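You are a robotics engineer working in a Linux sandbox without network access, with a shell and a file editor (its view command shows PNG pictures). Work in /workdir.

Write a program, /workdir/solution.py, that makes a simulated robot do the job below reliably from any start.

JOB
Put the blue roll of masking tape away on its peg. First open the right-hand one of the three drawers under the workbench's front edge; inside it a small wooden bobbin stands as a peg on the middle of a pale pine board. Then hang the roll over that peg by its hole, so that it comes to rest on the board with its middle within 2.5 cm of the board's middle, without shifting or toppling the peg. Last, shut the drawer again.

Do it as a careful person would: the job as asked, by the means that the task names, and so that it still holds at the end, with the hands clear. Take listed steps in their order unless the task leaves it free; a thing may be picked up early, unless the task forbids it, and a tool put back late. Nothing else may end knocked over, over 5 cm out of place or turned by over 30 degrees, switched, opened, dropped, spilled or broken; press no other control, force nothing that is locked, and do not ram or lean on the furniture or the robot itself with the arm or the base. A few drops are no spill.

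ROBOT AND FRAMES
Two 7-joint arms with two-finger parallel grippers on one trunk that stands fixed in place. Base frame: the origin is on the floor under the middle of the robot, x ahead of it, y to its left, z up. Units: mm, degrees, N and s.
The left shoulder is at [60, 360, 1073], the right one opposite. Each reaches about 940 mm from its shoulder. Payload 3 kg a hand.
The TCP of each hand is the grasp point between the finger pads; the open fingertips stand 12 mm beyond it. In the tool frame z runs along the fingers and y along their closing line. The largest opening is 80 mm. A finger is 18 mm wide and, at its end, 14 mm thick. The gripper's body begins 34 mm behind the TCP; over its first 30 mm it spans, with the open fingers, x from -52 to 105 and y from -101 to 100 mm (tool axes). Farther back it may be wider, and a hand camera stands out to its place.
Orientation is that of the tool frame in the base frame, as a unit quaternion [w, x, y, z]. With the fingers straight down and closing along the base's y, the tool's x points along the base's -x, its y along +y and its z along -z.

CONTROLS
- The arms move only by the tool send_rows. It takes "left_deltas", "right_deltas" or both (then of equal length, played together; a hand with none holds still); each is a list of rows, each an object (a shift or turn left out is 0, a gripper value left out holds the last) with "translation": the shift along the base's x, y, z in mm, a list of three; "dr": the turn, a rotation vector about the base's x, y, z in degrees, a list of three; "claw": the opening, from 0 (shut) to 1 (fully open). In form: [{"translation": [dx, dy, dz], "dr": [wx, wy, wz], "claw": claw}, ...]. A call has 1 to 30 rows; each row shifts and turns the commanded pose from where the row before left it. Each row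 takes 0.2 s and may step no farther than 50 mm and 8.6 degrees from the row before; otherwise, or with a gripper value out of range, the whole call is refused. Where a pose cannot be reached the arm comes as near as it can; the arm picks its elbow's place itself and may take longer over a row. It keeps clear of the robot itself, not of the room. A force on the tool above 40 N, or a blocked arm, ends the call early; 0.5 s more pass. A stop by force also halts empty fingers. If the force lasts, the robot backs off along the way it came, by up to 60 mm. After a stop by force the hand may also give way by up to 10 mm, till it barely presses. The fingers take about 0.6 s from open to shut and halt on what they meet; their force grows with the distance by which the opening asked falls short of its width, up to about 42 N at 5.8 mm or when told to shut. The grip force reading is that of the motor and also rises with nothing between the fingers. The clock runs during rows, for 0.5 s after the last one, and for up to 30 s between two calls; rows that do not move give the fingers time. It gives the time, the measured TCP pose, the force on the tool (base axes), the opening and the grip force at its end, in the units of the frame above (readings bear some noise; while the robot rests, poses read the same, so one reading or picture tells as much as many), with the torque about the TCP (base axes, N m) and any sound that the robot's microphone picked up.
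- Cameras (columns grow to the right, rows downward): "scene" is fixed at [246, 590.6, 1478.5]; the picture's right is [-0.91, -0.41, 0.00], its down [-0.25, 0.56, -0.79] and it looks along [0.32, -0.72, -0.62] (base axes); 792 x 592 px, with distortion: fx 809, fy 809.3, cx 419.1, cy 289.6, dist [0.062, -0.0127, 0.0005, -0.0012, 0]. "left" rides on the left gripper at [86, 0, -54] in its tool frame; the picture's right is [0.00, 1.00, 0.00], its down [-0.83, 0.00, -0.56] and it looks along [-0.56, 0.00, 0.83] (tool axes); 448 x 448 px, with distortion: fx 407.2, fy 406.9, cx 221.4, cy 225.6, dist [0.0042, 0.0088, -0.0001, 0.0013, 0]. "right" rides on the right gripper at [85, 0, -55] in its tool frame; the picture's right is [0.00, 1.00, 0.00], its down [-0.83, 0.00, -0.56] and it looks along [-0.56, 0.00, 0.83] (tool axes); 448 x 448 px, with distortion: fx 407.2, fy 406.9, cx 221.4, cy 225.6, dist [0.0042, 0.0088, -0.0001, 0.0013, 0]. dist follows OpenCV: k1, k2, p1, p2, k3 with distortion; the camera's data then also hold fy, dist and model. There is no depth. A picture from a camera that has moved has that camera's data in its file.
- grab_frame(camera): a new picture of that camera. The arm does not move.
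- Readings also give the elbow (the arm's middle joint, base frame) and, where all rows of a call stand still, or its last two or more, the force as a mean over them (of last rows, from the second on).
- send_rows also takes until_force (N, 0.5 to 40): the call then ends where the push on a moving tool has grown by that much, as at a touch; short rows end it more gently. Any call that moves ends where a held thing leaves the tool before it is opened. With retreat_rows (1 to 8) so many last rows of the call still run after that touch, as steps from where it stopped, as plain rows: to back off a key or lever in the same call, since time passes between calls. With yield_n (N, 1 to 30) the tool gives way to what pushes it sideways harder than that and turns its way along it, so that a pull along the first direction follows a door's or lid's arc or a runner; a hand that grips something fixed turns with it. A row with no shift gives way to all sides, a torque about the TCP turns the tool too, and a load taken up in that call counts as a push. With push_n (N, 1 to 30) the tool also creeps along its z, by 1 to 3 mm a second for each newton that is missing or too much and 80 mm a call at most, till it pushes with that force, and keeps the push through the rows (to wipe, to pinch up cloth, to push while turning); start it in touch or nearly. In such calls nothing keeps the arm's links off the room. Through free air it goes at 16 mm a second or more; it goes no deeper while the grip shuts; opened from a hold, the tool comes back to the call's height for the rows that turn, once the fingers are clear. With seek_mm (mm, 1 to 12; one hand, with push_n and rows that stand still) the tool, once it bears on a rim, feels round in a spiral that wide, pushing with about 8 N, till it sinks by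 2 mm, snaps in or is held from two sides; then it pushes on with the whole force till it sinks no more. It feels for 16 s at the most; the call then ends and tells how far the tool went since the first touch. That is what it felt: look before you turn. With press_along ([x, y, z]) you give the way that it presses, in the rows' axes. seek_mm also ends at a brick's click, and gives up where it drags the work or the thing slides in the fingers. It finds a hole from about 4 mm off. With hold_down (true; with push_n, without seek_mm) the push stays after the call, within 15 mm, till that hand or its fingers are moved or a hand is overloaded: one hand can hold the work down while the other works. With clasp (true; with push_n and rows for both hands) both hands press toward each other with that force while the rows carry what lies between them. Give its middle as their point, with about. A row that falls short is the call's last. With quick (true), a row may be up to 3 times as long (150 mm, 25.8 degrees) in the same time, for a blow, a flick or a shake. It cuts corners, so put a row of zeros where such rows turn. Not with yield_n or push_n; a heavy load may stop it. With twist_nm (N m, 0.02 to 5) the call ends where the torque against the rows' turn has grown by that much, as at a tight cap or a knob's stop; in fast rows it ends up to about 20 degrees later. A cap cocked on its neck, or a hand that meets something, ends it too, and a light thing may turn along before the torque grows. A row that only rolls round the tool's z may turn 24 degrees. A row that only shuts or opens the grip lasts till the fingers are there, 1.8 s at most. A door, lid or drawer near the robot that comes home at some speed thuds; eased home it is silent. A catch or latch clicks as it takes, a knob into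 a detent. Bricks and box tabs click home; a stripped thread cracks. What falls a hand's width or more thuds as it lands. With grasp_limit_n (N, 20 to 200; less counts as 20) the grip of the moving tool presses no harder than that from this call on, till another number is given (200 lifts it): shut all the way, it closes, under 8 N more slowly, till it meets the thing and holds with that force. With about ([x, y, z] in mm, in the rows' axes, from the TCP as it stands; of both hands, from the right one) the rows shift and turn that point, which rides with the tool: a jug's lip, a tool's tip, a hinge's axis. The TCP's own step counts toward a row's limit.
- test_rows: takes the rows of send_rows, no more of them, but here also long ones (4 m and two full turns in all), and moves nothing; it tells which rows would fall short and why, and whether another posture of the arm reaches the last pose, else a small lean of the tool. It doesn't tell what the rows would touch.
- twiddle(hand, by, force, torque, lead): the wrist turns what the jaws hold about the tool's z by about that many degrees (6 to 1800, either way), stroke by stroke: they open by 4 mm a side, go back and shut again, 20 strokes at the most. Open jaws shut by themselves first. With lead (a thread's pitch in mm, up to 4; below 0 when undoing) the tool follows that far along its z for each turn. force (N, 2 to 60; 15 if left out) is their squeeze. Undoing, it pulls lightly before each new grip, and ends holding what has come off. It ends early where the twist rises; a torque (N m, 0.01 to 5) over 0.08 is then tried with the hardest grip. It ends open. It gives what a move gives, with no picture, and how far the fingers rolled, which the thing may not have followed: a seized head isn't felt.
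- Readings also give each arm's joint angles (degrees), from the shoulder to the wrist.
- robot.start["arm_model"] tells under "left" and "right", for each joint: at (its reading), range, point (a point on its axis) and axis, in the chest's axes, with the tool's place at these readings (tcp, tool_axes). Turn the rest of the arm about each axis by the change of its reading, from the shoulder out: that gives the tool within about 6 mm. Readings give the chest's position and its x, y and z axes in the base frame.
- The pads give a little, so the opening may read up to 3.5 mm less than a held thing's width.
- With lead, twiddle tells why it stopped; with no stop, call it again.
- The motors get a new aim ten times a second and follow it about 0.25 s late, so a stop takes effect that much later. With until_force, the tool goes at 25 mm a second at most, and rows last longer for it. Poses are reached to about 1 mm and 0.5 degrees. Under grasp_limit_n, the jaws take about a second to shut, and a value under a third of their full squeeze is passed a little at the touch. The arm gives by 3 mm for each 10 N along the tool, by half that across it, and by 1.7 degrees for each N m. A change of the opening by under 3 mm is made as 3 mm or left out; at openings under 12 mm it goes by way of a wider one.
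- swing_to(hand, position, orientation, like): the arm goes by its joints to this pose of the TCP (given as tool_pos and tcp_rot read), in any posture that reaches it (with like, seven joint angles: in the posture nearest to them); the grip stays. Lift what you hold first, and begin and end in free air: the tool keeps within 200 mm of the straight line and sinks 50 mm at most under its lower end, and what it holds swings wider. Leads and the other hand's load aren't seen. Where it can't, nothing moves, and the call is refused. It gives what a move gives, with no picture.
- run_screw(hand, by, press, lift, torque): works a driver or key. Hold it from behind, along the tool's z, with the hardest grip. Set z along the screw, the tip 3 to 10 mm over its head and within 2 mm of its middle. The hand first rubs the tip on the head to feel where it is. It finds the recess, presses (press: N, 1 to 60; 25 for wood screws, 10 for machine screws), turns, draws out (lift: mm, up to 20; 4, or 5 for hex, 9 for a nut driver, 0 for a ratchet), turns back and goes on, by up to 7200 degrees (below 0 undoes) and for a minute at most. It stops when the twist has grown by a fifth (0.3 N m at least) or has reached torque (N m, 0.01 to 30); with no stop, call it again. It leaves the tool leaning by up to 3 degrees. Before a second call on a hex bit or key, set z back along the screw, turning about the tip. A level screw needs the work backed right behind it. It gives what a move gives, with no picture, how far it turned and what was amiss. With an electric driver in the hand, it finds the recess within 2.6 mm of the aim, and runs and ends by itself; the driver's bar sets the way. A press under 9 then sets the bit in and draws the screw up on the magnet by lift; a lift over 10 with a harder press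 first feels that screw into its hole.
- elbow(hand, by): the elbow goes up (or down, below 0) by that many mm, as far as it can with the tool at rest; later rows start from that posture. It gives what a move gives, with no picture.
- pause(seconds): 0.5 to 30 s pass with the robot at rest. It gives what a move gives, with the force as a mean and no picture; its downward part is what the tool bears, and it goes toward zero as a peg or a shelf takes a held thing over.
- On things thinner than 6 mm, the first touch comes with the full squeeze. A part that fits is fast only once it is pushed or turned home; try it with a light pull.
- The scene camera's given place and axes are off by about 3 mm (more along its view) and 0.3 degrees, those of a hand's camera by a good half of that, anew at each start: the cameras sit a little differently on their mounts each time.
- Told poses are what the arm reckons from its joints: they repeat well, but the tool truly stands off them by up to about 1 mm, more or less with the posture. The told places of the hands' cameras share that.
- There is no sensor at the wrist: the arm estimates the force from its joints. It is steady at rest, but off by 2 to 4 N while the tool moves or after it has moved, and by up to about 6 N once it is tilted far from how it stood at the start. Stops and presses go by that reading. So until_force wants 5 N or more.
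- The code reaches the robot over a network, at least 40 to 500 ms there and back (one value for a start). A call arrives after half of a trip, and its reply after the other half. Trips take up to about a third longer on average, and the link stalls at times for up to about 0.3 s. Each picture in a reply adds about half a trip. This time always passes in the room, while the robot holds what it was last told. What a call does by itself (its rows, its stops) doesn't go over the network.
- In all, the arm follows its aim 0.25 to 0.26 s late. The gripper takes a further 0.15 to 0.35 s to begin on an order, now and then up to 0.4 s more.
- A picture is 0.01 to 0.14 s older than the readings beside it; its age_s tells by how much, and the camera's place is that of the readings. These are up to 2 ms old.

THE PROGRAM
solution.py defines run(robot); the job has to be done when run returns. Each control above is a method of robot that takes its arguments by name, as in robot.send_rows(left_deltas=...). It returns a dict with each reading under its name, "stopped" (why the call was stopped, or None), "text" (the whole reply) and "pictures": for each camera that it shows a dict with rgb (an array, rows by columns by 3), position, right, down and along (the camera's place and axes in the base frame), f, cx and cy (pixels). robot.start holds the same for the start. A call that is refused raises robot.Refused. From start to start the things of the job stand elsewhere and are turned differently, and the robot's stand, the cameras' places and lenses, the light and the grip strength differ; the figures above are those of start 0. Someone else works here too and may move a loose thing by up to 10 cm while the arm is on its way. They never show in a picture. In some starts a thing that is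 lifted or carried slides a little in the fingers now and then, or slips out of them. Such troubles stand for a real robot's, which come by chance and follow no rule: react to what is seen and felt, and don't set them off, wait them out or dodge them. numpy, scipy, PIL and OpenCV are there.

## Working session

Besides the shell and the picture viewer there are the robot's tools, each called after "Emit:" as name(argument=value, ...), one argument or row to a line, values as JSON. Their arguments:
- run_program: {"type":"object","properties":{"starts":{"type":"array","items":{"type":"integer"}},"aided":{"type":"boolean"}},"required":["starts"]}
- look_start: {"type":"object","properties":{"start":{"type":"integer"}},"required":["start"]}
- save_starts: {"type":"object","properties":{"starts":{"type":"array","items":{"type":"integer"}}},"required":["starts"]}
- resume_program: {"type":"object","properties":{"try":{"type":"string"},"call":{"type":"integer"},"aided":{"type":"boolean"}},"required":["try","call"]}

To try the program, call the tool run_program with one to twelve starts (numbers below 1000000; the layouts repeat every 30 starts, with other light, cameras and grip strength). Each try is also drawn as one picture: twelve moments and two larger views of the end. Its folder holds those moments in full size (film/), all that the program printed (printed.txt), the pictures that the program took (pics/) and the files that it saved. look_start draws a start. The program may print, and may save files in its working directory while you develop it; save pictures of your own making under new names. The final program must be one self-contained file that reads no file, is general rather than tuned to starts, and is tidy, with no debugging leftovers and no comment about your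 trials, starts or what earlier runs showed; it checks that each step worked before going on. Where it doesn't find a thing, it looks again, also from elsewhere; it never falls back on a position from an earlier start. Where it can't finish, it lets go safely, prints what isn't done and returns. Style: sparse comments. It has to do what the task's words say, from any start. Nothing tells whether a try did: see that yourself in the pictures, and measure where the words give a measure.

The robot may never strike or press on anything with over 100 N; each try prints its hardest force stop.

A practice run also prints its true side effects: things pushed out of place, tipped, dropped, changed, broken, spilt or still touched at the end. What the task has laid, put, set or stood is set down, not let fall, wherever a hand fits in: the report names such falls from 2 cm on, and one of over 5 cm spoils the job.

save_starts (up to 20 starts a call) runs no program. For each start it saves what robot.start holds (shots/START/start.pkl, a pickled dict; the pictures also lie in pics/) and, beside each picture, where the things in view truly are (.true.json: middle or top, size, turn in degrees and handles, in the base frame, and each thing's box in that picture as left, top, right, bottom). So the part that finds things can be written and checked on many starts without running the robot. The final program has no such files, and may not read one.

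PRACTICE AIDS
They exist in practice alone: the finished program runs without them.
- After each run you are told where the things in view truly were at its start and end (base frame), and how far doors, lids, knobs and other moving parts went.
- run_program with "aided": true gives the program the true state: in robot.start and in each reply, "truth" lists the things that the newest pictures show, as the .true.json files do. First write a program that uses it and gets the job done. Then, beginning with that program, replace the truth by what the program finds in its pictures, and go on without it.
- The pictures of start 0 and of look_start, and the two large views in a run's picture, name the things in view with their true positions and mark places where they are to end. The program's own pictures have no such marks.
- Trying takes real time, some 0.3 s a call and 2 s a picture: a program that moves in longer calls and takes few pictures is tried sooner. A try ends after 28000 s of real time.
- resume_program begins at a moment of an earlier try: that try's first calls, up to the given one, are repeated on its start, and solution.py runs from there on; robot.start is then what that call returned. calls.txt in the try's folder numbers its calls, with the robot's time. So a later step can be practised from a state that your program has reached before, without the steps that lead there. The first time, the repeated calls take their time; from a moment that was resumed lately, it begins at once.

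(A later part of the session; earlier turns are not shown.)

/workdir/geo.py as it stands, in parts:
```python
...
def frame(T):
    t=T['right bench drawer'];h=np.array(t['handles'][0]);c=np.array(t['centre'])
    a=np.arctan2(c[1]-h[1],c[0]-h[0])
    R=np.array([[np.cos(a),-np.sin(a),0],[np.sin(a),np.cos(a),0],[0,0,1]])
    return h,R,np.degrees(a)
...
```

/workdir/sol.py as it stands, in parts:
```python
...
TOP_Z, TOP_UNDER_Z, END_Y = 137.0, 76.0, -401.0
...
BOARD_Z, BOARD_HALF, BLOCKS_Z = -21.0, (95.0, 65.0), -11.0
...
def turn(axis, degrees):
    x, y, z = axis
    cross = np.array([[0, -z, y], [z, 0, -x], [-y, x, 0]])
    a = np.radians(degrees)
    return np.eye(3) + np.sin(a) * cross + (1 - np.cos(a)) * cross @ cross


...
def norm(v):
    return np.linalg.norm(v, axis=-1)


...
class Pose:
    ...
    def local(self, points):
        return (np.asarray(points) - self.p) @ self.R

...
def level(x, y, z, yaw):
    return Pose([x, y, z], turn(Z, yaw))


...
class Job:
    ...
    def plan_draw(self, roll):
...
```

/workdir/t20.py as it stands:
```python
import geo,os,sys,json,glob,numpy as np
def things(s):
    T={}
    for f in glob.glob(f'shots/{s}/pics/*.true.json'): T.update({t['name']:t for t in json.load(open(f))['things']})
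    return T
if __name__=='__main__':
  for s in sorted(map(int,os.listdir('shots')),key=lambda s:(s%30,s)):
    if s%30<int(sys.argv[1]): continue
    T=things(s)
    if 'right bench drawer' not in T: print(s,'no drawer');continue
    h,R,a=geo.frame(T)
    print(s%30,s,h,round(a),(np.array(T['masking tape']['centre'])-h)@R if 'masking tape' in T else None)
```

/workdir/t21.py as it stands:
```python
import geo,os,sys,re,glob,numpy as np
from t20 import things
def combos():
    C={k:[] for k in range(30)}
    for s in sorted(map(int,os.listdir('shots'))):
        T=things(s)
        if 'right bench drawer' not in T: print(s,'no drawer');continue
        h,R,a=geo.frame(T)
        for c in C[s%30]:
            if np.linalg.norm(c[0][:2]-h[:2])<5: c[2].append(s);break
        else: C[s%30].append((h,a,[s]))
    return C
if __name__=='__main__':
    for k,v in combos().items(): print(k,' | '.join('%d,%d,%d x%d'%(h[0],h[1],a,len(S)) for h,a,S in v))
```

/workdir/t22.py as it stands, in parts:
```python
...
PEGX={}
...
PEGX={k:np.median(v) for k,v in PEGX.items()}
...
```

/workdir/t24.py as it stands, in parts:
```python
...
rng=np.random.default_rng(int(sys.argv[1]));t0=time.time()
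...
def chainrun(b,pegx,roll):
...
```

```bash
cat /tmp/bash_jobs.1000/053ecb718654/stdout /tmp/bash_jobs.1000/053ecb718654/stderr
```

```text
4 [ 814. -119.  713.] 39 peg 316 roll 187,0 D 991 ['FAIL']
18 [775.  53. 716.] 44 peg 265 roll 171,-5 D 889 ['l regrip 0', 'l regrip 0', 'l regrip 0', 'l regrip 0', 'l regrip 0', 'LOOP']
14 [ 600. -157.  716.] 46 peg 167 roll 230,-201 D 899 ['r regrip 0', 'OK']
0 [ 839. -138.  726.] 47 peg 271 roll 260,77 D 956 ['draw', 'l regrip 120', 'OK']
18 [791.   7. 721.] 38 peg 265 roll 109,65 D 835 ['l regrip 0', 'OK']
8 [813.  -6. 730.] -47 peg 290 roll 273,-125 D 871 ['r regrip 0', 'OK']
4 [793.  62. 715.] 42 peg 316 roll 217,90 D 862 ['l regrip 0', 'l regrip 0', 'l regrip 0', 'l regrip 0', 'l regrip 0', 'LOOP']
12 [779.   9. 729.] 41 peg 251 roll 208,91 D 850 ['l regrip 0', 'OK']
14 [662. 166. 716.] -2 peg 167 roll 200,-256 D 859 ['r regrip 0', 'OK']
14 [ 730. -114.  719.] -2 peg 167 roll 205,-224 D 889 ['r regrip 0', 'OK']
16 [821.  45. 726.] -44 peg 310 roll 242,-114 D 889 ['r regrip -120', 'OK']
27 [778.  63. 722.] 42 peg 328 roll 102,-31 D 876 ['l regrip 0', 'l regrip 0', 'l regrip 0', 'l regrip 0', 'l regrip 0', 'LOOP']
198
14 [717.  86. 721.] 4 peg 167 roll 202,-283 D 918 ['draw', 'r regrip -120', 'OK']
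27 [809.  29. 724.] 43 peg 328 roll 248,0 D 964 ['draw', 'l regrip 0', 'l regrip 0', 'l regrip 0', 'l regrip 0', 'LOOP']
28 [802. -27. 719.] 43 peg 215 roll 185,7 D 932 ['draw', 'l regrip 120', 'OK']
15 [839. -68. 723.] 3 peg 288 roll 83,249 D 890 ['draw', 'l regrip 120', 'draw', 'FAIL']
25 [ 725. -117.  720.] -45 peg 236 roll 57,201 D 937 ['FAIL']
14 [792. -91. 723.] -3 peg 167 roll 114,-249 D 857 ['r regrip -120', 'r regrip -120', 'r regrip -120', 'r regrip -120', 'r regrip -120', 'LOOP']
29 [834. 195. 712.] -5 peg 298 roll 159,-108 D 990 ['FAIL']
22 [826. 122. 720.] 47 peg 205 roll 147,100 D 819 ['l regrip 0', 'l regrip 0', 'l regrip 0', 'l regrip 0', 'l regrip 0', 'LOOP']
8 [674.  40. 724.] 41 peg 290 roll 245,-196 D 997 ['FAIL']
2 [805.  59. 726.] -39 peg 241 roll 148,-114 D 846 ['r regrip -120', 'OK']
14 [576. 116. 724.] 44 peg 167 roll 202,-238 D 894 ['l regrip 0', 'OK']
28 [764. -73. 717.] 47 peg 215 roll 184,37 D 872 ['l regrip 0', 'OK']
27 [779.  48. 713.] 45 peg 328 roll 124,25 D 841 ['l regrip 0', 'OK']
24 [834.  45. 714.] 43 peg 292 roll 193,188 D 814 ['l regrip 120', 'l regrip 120', 'l regrip 120', 'l regrip 120', 'l regrip 120', 'LOOP']
199
58
```

```bash
cd /workdir && OMP_NUM_THREADS=1 python3 - <<'E'
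import geo,numpy as np
from sol import *
from t20 import things
from t21 import combos
from t22 import PEGX
D=lambda p:[round(norm(p-[60,s*360,1073])) for s in (1,-1)]
rows=[]
for k,v in combos().items():
    h,R,a=geo.frame(things(k));rp=(np.array(things(k)['masking tape']['centre'])-h)@R
    for h,a,S in v:
        b=level(*h,a);peg=b([PEGX[k]-357,-110,BOARD_Z+20]);o=b.local(np.zeros(3))
        rows.append((min(D(peg)),k,'%d,%d,%d'%(h[0],h[1],a),'robot at',o[:2].round(),'H',D(h),'R',D(b(rp)),'P',D(peg)))
for r in sorted(rows,key=lambda r:-r[0])[:14]: print(*r[1:])
print(sorted((int(r[4][0]),int(r[4][1]),r[2].split(',')[2]) for r in rows))
E
```

```text
23 695,187,45 robot at [-619.  367.] H [745, 908] R [728, 989] P [826, 906]
26 733,130,2 robot at [-738.  -99.] H [792, 902] R [924, 928] P [819, 836]
8 834,56,-39 robot at [-608. -574.] H [901, 944] R [1038, 908] P [816, 828]
29 799,57,-38 robot at [-589. -542.] H [872, 918] R [875, 787] P [798, 805]
23 720,42,0 robot at [-720.  -39.] H [815, 851] R [865, 932] P [849, 789]
18 791,5,4 robot at [-789.   58.] H [888, 892] R [924, 924] P [878, 781]
16 688,114,6 robot at [-697.  -33.] H [757, 859] R [922, 926] P [777, 776]
13 767,228,3 robot at [-779. -185.] H [798, 982] R [886, 1112] P [768, 869]
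21 704,-22,-5 robot at [-703.  -44.] H [826, 806] R [828, 839] P [867, 750]
4 729,-59,0 robot at [-729.   59.] H [863, 812] R [906, 902] P [893, 744]
27 663,66,-2 robot at [-660.  -94.] H [759, 819] R [850, 890] P [783, 743]
10 708,-62,-1 robot at [-709.   42.] H [852, 798] R [887, 898] P [885, 733]
2 618,123,46 robot at [-517.  360.] H [697, 814] R [725, 903] P [766, 731]
24 596,80,40 robot at [-504.  328.] H [699, 777] R [611, 879] P [774, 731]
[(-789, 58, '4'), (-779, -185, '3'), (-738, -99, '2'), (-729, 59, '0'), (-720, -39, '0'), (-712, 47, '2'), (-709, 42, '-1'), (-703, -44, '-5'), (-697, -33, '6'), (-691, 61, '6'), (-689, 72, '0'), (-679, -382, '-41'), (-666, -87, '1'), (-662, 97, '2'), (-660, -94, '-2'), (-660, -8, '-2'), (-658, -22, '0'), (-655, -22, '-4'), (-652, 11, '-5'), (-648, -49, '0'), (-643, -88, '-1'), (-643, -38, '-1'), (-639, -78, '0'), (-638, -38, '4'), (-633, -91, '-5'), (-629, -81, '3'), (-629, 59, '0'), (-626, -81, '-3'), (-625, 35, '2'), (-624, -41, '-5'), (-619, 367, '45'), (-610, -94, '-2'), (-610, -58, '-1'), (-608, -574, '-39'), (-608, -25, '5'), (-602, -86, '-5'), (-602, -45, '-5'), (-602, -28, '-6'), (-597, -86, '6'), (-596, -65, '-1'), (-589, -542, '-38'), (-589, -75, '0'), (-579, -78, '3'), (-579, 19, '3'), (-578, 125, '3'), (-577, -10, '0'), (-576, 119, '-3'), (-575, -15, '2'), (-569, -31, '5'), (-567, -23, '1'), (-562, -3, '2'), (-559, -97, '-2'), (-555, -25, '-4'), (-541, -390, '-38'), (-528, 175, '3'), (-517, 360, '46'), (-504, 328, '40'), (-490, -447, '-42'), (-394, -436, '-45')]
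```

```bash
cd /workdir && cat > t25.py <<'E'
from t24 import *
from t21 import combos
C=[(k,h,a) for k,v in combos().items() for h,a,S in v for _ in S]
n=m=0
while time.time()-t0<480:
    k,h,a=C[rng.integers(len(C))];own=rng.random()<0.5
    if not own: k=rng.integers(30);h=h+[*rng.uniform(-40,40,2),0]
    h0,R,_=geo.frame(things(k));rp=(np.array(things(k)['masking tape']['centre'])-h0)@R
    b=level(*h,a);roll=b@Pose([rp[0],rp[1],TOP_Z+12.5])
    if D(roll.p)>926 or D(b.p)>905 or D(b([PEGX[k]-357,-110,0]))>850: continue
    m+=1
    roll=roll@Pose(turn(Z,rng.uniform(0,360))@X*rng.uniform(50,90))
    x,y,_=b.local(roll.p)
    if x<50 or (D(roll.p)<820 and D(b.p)<800): continue
    out=chainrun(b,PEGX[k],roll);n+=1
    if out[-1]!='OK' or len(out)>2: print('own' if own else 'mix',k,b.p.round(),round(b.yaw),'peg %d roll %d,%d D %d'%(PEGX[k],x,y,D(roll.p)),out,flush=True)
print(n,'of',m)
E
export OMP_NUM_THREADS=1; (timeout 570 python3 t25.py 2 > /tmp/c0.txt 2>&1 & timeout 570 python3 t25.py 3 > /tmp/c1.txt 2>&1; wait); cat /tmp/c0.txt /tmp/c1.txt
```

```text
own 26 [733. 130. 725.] 2 peg 337 roll 237,-125 D 998 ['FAIL']
mix 17 [752.  43. 717.] 0 peg 227 roll 263,150 D 991 ['FAIL']
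273 of 834
own 26 [733. 130. 725.] 2 peg 337 roll 226,-156 D 988 ['FAIL']
293 of 859
```

```bash
cd /workdir && OMP_NUM_THREADS=1 python3 - <<'E'
import geo,numpy as np
from sol import *
from t20 import things
from t21 import combos
for k,v in combos().items():
    h,R,a=geo.frame(things(k));rp=(np.array(things(k)['masking tape']['centre'])-h)@R
    for h,a,S in v:
        D=[round(norm(level(*h,a)(rp)-[60,s*360,1073])) for s in (1,-1)]
        if 945<max(D)<990: print(S[0],D,round(a))
E
cat > parts/z_far.py <<'E'


_plan_move, _choose = Job.plan_move, Job.choose
def plan_far(self, roll):
    Job.plan_move = _plan_move
    arm = max(self.arms, key=lambda a: norm(roll.p - a.points[0]))
    Job.choose = lambda self, ways, **k: _choose(self, ways, [arm], **k)
    try:
        return partial(self.draw_nearer, roll, *self.plan_draw(roll))
    finally:
        Job.choose = _choose
Job.plan_move = plan_far
E
cat sol.py parts/z_far.py parts/z_dev.py > solution.py
```

```text
1080 [738, 951] 3
1023 [759, 983] -4
6 [655, 960] 6
1027 [950, 876] -1
1057 [973, 860] -1
23 [728, 989] 46
```

Emit:
run_program(
  starts=[1080,1023,6,1057],
)

```text
start 1080: the program ran to its end; ended at 242 s after 137 calls; force stops 0; side effects: none; picture: runs/030_start1080/film.png
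truly, at the start (base frame, mm): right bench drawer middle [787.0, 122.0, 707.0], slid to 0.0 (shut 0.0, open 359.0); masking tape middle [758.0, 250.0, 867.0], turned -172.0 degrees; walnut peg middle [879.0, 443.0, 905.0], slid to 0.0 (shut 0.0, open 22.0); brass screw middle [931.0, 323.0, 910.0], turned to 0.0 degrees (shut 0.0, open 2160.0); oak frame rail middle [875.0, 498.0, 874.0], turned -87.0 degrees; screw thread middle [931.0, 323.0, 902.0], slid to 0.0 (shut 0.0, open 12.0); second brass screw middle [934.0, 259.0, 910.0], turned to 0.0 degrees (shut 0.0, open 2160.0); second screw thread middle [934.0, 259.0, 902.0], slid to 0.0 (shut 0.0, open 12.0); brass hinge leaf middle [936.0, 291.0, 898.0], turned -87.0 degrees; hinge board middle [933.0, 291.0, 874.0], turned -87.0 degrees; oak stile middle [929.0, 446.0, 874.0], turned -87.0 degrees
truly, at the end (base frame, mm): right bench drawer middle [787.0, 122.0, 707.0], slid to -0.0 (shut 0.0, open 359.0); masking tape middle [852.0, 28.0, 708.0], turned 142.0 degrees; pine shelf blank middle [854.0, 16.0, 683.0], turned 3.0 degrees; beech bobbin middle [854.0, 16.0, 713.0], turned -87.0 degrees
truly, parts that move: right bench drawer slides from 0 (shut) to 359 (open) mm: 0 at the start, 0 to 358.8 on the way, -0 at the end; walnut peg slides from 0 (shut) to 22 (open) mm: 0 at the start, 0 to 0 on the way, 0 at the end; brass screw turns from 0 (shut) to 2160 (open) degrees: 0 at the start, 0 to 0 on the way, 0 at the end; screw thread slides from 0 (shut) to 12 (open) mm: 0 at the start, 0 to 0 on the way, 0 at the end; second brass screw turns from 0 (shut) to 2160 (open) degrees: 0 at the start, 0 to 0 on the way, 0 at the end; second screw thread slides from 0 (shut) to 12 (open) mm: 0 at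 the start, 0 to 0 on the way, 0 at the end
The roll hangs on its peg and the drawer is shut.

start 1023: the program ran to its end; ended at 257 s after 138 calls; force stops 0; side effects: none; picture: runs/030_start1023/film.png
truly, at the start (base frame, mm): right bench drawer middle [844.0, 26.0, 709.0], slid to 0.0 (shut 0.0, open 359.0); masking tape middle [786.0, 271.0, 869.0], turned 11.0 degrees
truly, at the end (base frame, mm): right bench drawer middle [844.0, 26.0, 709.0], slid to -0.0 (shut 0.0, open 359.0); masking tape middle [907.0, -76.0, 710.0], turned -6.0 degrees; pine shelf blank middle [907.0, -88.0, 685.0], turned -4.0 degrees; beech bobbin middle [907.0, -88.0, 715.0], turned -94.0 degrees
truly, parts that move: right bench drawer slides from 0 (shut) to 359 (open) mm: 0 at the start, 0 to 358.1 on the way, -0 at the end; second screw thread slides from 0 (shut) to 12 (open) mm: 0 at the start, 0 to 0 on the way, 0 at the end; second brass screw turns from 0 (shut) to 2160 (open) degrees: 0 at the start, 0 to 0 on the way, 0 at the end; screw thread slides from 0 (shut) to 12 (open) mm: 0 at the start, 0 to 0 on the way, 0 at the end; brass screw turns from 0 (shut) to 2160 (open) degrees: 0 at the start, 0 to 0 on the way, 0 at the end; walnut peg slides from 0 (shut) to 22 (open) mm: 0 at the start, 0 to 0 on the way, 0 at the end; middle bench drawer slides from 0 (shut) to 359 (open) mm: 0 at the start, 0 to 0 on the way, 0 at the end
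The roll hangs on its peg and the drawer is shut.

start 6: the program ran to its end; ended at 278 s after 138 calls; force stops 0; side effects: none; picture: runs/030_start6/film.png
truly, at the start (base frame, mm): right bench drawer middle [776.0, 108.0, 722.0], slid to 0.0 (shut 0.0, open 359.0); masking tape middle [686.0, 342.0, 882.0], turned -26.0 degrees
truly, at the end (base frame, mm): right bench drawer middle [776.0, 108.0, 722.0], slid to -0.0 (shut 0.0, open 359.0); masking tape middle [895.0, 21.0, 723.0], turned -19.0 degrees; pine shelf blank middle [899.0, 10.0, 698.0], turned 6.0 degrees; beech bobbin middle [899.0, 10.0, 729.0], turned -84.0 degrees
truly, parts that move: right bench drawer slides from 0 (shut) to 359 (open) mm: 0 at the start, 0 to 358.8 on the way, -0 at the end; second screw thread slides from 0 (shut) to 12 (open) mm: 0 at the start, 0 to 0 on the way, 0 at the end; second brass screw turns from 0 (shut) to 2160 (open) degrees: 0 at the start, 0 to 0 on the way, 0 at the end; screw thread slides from 0 (shut) to 12 (open) mm: 0 at the start, 0 to 0 on the way, 0 at the end; brass screw turns from 0 (shut) to 2160 (open) degrees: 0 at the start, 0 to 0 on the way, 0 at the end; walnut peg slides from 0 (shut) to 22 (open) mm: 0 at the start, 0 to 0 on the way, 0 at the end
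The roll hangs on its peg and the drawer is shut.

start 1057: the program ran to its end; ended at 101 s after 56 calls; force stops 0; side effects: none; picture: runs/030_start1057/film.png
truly, at the start (base frame, mm): right bench drawer middle [858.0, 22.0, 707.0], slid to 0.0 (shut 0.0, open 359.0); masking tape middle [867.0, -144.0, 867.0], turned -105.0 degrees
truly, at the end (base frame, mm): right bench drawer middle [499.0, 29.0, 707.0], slid to 358.8 (shut 0.0, open 359.0); masking tape middle [867.0, -144.0, 867.0], turned -105.0 degrees; pine shelf blank middle [528.0, -82.0, 683.0], turned -1.0 degrees; beech bobbin middle [528.0, -82.0, 714.0], turned -91.0 degrees; cork block middle [455.0, 69.0, 688.0], turned -93.0 degrees; cork block middle [523.0, 69.0, 688.0], turned -94.0 degrees; cork block middle [457.0, 190.0, 688.0], turned -93.0 degrees; cork block middle [525.0, 189.0, 688.0], turned -93.0 degrees
truly, parts that move: right bench drawer slides from 0 (shut) to 359 (open) mm: 0 at the start, 0 to 358.8 on the way, 358.8 at the end; second screw thread slides from 0 (shut) to 12 (open) mm: 0 at the start, 0 to 0 on the way, 0 at the end; second brass screw turns from 0 (shut) to 2160 (open) degrees: 0 at the start, 0 to 0 on the way, 0 at the end; screw thread slides from 0 (shut) to 12 (open) mm: 0 at the start, 0 to 0 on the way, 0 at the end
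Stopped: no arm reaches there. Not done: hang the roll on the peg, shut the drawer.
```

```bash
cd /workdir && for r in runs/030_*; do echo == $r; grep "draw_nearer<\|find_roll \[\|<push_handle\|track<creep" $r/moves.txt | sed 's/stopped in row \([0-9]*\) ([a-z]* hand): the force on the tool/row \1/' | cut -c1-165; done
```

```text
== runs/030_start1023
81.7 right track<creep [318.4  60.3 771.5] F [14.7 -3.5  2.4] w 22.0 q [ 56.  26.   2. 137.  -4.  18. -25.] 
   find_roll [793.2 264.6 867.7] yaw -3.9 tilt 0.0 (0.2 s)
   find_roll [785.1 268.4 867.7] yaw -3.9 tilt 0.0 (0.1 s)
   find_roll [785.6 268.5 867.7] yaw -3.9 tilt 0.0 (0.1 s)
114.2 right draw_nearer<hang_roll [745.5 239.8 905.8] F [-2.7  2.4  5.4] w 0.0 q [ 39.  72.   5.  44. -16.  23.  15.] 
117.8 right draw_nearer<hang_roll [745.9 240.4 896.4] F [-2.3  2.7  4.2] w 0.0 q [ 39.  73.   5.  42. -16.  23.  15.] row 15 changed by as much as was asked stopped 
122.0 right draw_nearer<hang_roll [673.7 187.2 896.1] F [0.6 1.7 8.3] w 0.0 q [ 43.  50.  -4.  86. -20.   3.  26.] 
123.7 right draw_nearer<hang_roll [641.3 163.6 939.5] F [-0.9  1.1  2.1] w 0.0 q [ 45.  39.  -6.  99. -22.   1.  27.] 
   find_roll [712.9 215.8 867.7] yaw -3.9 tilt 0.0 (0.1 s)
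   find_roll [712.8 217.4 867.7] yaw -3.9 tilt 0.0 (0.1 s)
   find_roll [712.9 217.5 867.7] yaw -3.9 tilt 0.0 (0.1 s)
   find_roll [550.  -51.5 709.7] yaw -3.9 tilt 0.0 (0.1 s)
239.0 right track<push_handle [600.7  37.8 717.9] F [1.2 1.1 2.7] w 0.0 q [  46.   57.    0.  102. -123.   64.   72.] 
244.3 right track<creep [613.4  38.5 718.7] F [-0.8  3.5  5.6] w 0.0 q [  48.   60.   -1.   99. -124.   69.   73.] row 23 changed by as much as was asked heard: thud
248.3 right track<creep [613.7  40.7 719.8] F [-2.1  3.1  7.2] w 0.0 q [  49.   60.   -1.   99. -124.   71.   74.] row 17 changed by as much as was asked stopped in 
== runs/030_start1057
85.7 right track<creep [330.8  32.  769.6] F [13.6  2.  -0.9] w 22.0 q [ 34.  26.  17. 139. -26.  18. -14.] 
   find_roll [ 877.1 -162.5  866. ] yaw -0.9 tilt 0.0 (2.7 s)
== runs/030_start1080
81.4 right track<creep [260.2  91.1 769.1] F [20.3  0.9  0.5] w 22.0 q [ 63.  26.   2. 136.  -4.  17. -24.] 
   find_roll [764.8 246.  865.7] yaw 3.2 tilt 0.0 (0.2 s)
   find_roll [755.2 246.6 865.7] yaw 3.2 tilt 0.0 (0.1 s)
   find_roll [755.2 246.9 865.7] yaw 3.2 tilt 0.0 (0.1 s)
110.8 right draw_nearer<hang_roll [724.3 219.2 903.5] F [-0.3  1.   1.7] w 0.0 q [ 50.  64. -16.  55.  25.  30. -14.] 
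114.3 right draw_nearer<hang_roll [724.2 218.1 894.4] F [-0.6  1.6  2.3] w 0.0 q [ 50.  65. -16.  55.  25.  29. -14.] row 14 changed by as much as was asked stopped 
118.3 right draw_nearer<hang_roll [658.7 157.8 894.2] F [2.3 3.9 3.2] w 0.0 q [ 52.  46. -11.  90.  28.  13. -23.] 
119.7 right draw_nearer<hang_roll [634.2 135.7 943.3] F [ 0.   1.8 -1.6] w 0.0 q [ 54.  35. -13. 100.  27.  13. -22.] 
   find_roll [690.7 189.3 865.7] yaw 3.2 tilt 0.0 (0.1 s)
   find_roll [692.2 187.4 865.7] yaw 3.2 tilt 0.0 (0.1 s)
   find_roll [693.2 188.4 865.7] yaw 3.2 tilt 0.0 (0.1 s)
   find_roll [491.1   5.9 707.7] yaw 3.2 tilt 0.0 (0.2 s)
222.9 right track<push_handle [542.7 104.9 717.3] F [0.3 1.3 0.7] w 0.0 q [  64.   58.  -10.  101. -117.   58.   74.] 
229.2 right track<creep [557.4 106.3 717.1] F [-2.2  1.1  0.8] w 0.0 q [  65.   62.  -11.   98. -118.   64.   77.] row 27 changed by as much as was asked stopped in 
233.1 right track<creep [557.4 106.7 718. ] F [-2.2  1.   1.7] w 0.0 q [  65.   62.  -11.   98. -118.   65.   77.] row 17 changed by as much as was asked stopped in 
== runs/030_start6
87.2 right track<creep [250.5  54.6 784.3] F [12.1  4.2  0.3] w 22.0 q [ 41.  22.  20. 143. -26.  18. -12.] 
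   find_roll [689.2 343.8 881.2] yaw 5.7 tilt 0.0 (2.5 s)
   find_roll [688.9 341.8 881.2] yaw 5.7 tilt 0.0 (0.1 s)
121.5 right draw_nearer<hang_roll [653.8 306.1 918.2] F [ 1.4 -1.3  0.9] w 0.0 q [48. 66.  2. 48. -5. 33.  6.] 
125.1 right draw_nearer<hang_roll [655.1 307.  909.8] F [ 1.9 -1.1  1.5] w 0.0 q [47. 67.  2. 47. -5. 32.  5.] row 14 changed by as much as was asked stopped in row 
129.3 right draw_nearer<hang_roll [593.1 242.5 909.7] F [ 3.6 -1.3  5.4] w 0.0 q [48. 45.  0. 88. -6. 13.  8.] 
130.9 right draw_nearer<hang_roll [569.  219.1 957.6] F [ 2.7 -0.6  1. ] w 0.0 q [47. 35.  1. 98. -6. 14.  8.] 
   find_roll [624.9 273.6 881.2] yaw 5.7 tilt 0.0 (0.1 s)
   find_roll [621.9 274.8 881.2] yaw 5.7 tilt 0.0 (0.1 s)
   find_roll [622.2 275.  881.2] yaw 5.7 tilt 0.0 (0.1 s)
   find_roll [622.4 275.  881.2] yaw 5.7 tilt 0.0 (0.1 s)
   find_roll [537.3 -14.7 723.2] yaw 5.7 tilt 0.0 (1.4 s)
258.2 right track<push_handle [529.6  81.5 734.2] F [ 3.2 -0.8  1.8] w 0.0 q [  62.   52.   -9.  110. -122.   59.   77.] 
264.3 right track<creep [546.7  83.9 733.9] F [ 2.3 -1.7  1.9] w 0.0 q [  64.   56.  -10.  106. -124.   66.   80.] row 27 changed by as much as was asked heard: thud
268.0 right track<creep [546.8  83.5 734.5] F [ 2.  -2.7  2.4] w 0.0 q [  64.   56.  -10.  107. -124.   67.   80.] row 14 changed by as much as was asked stopped in 
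```

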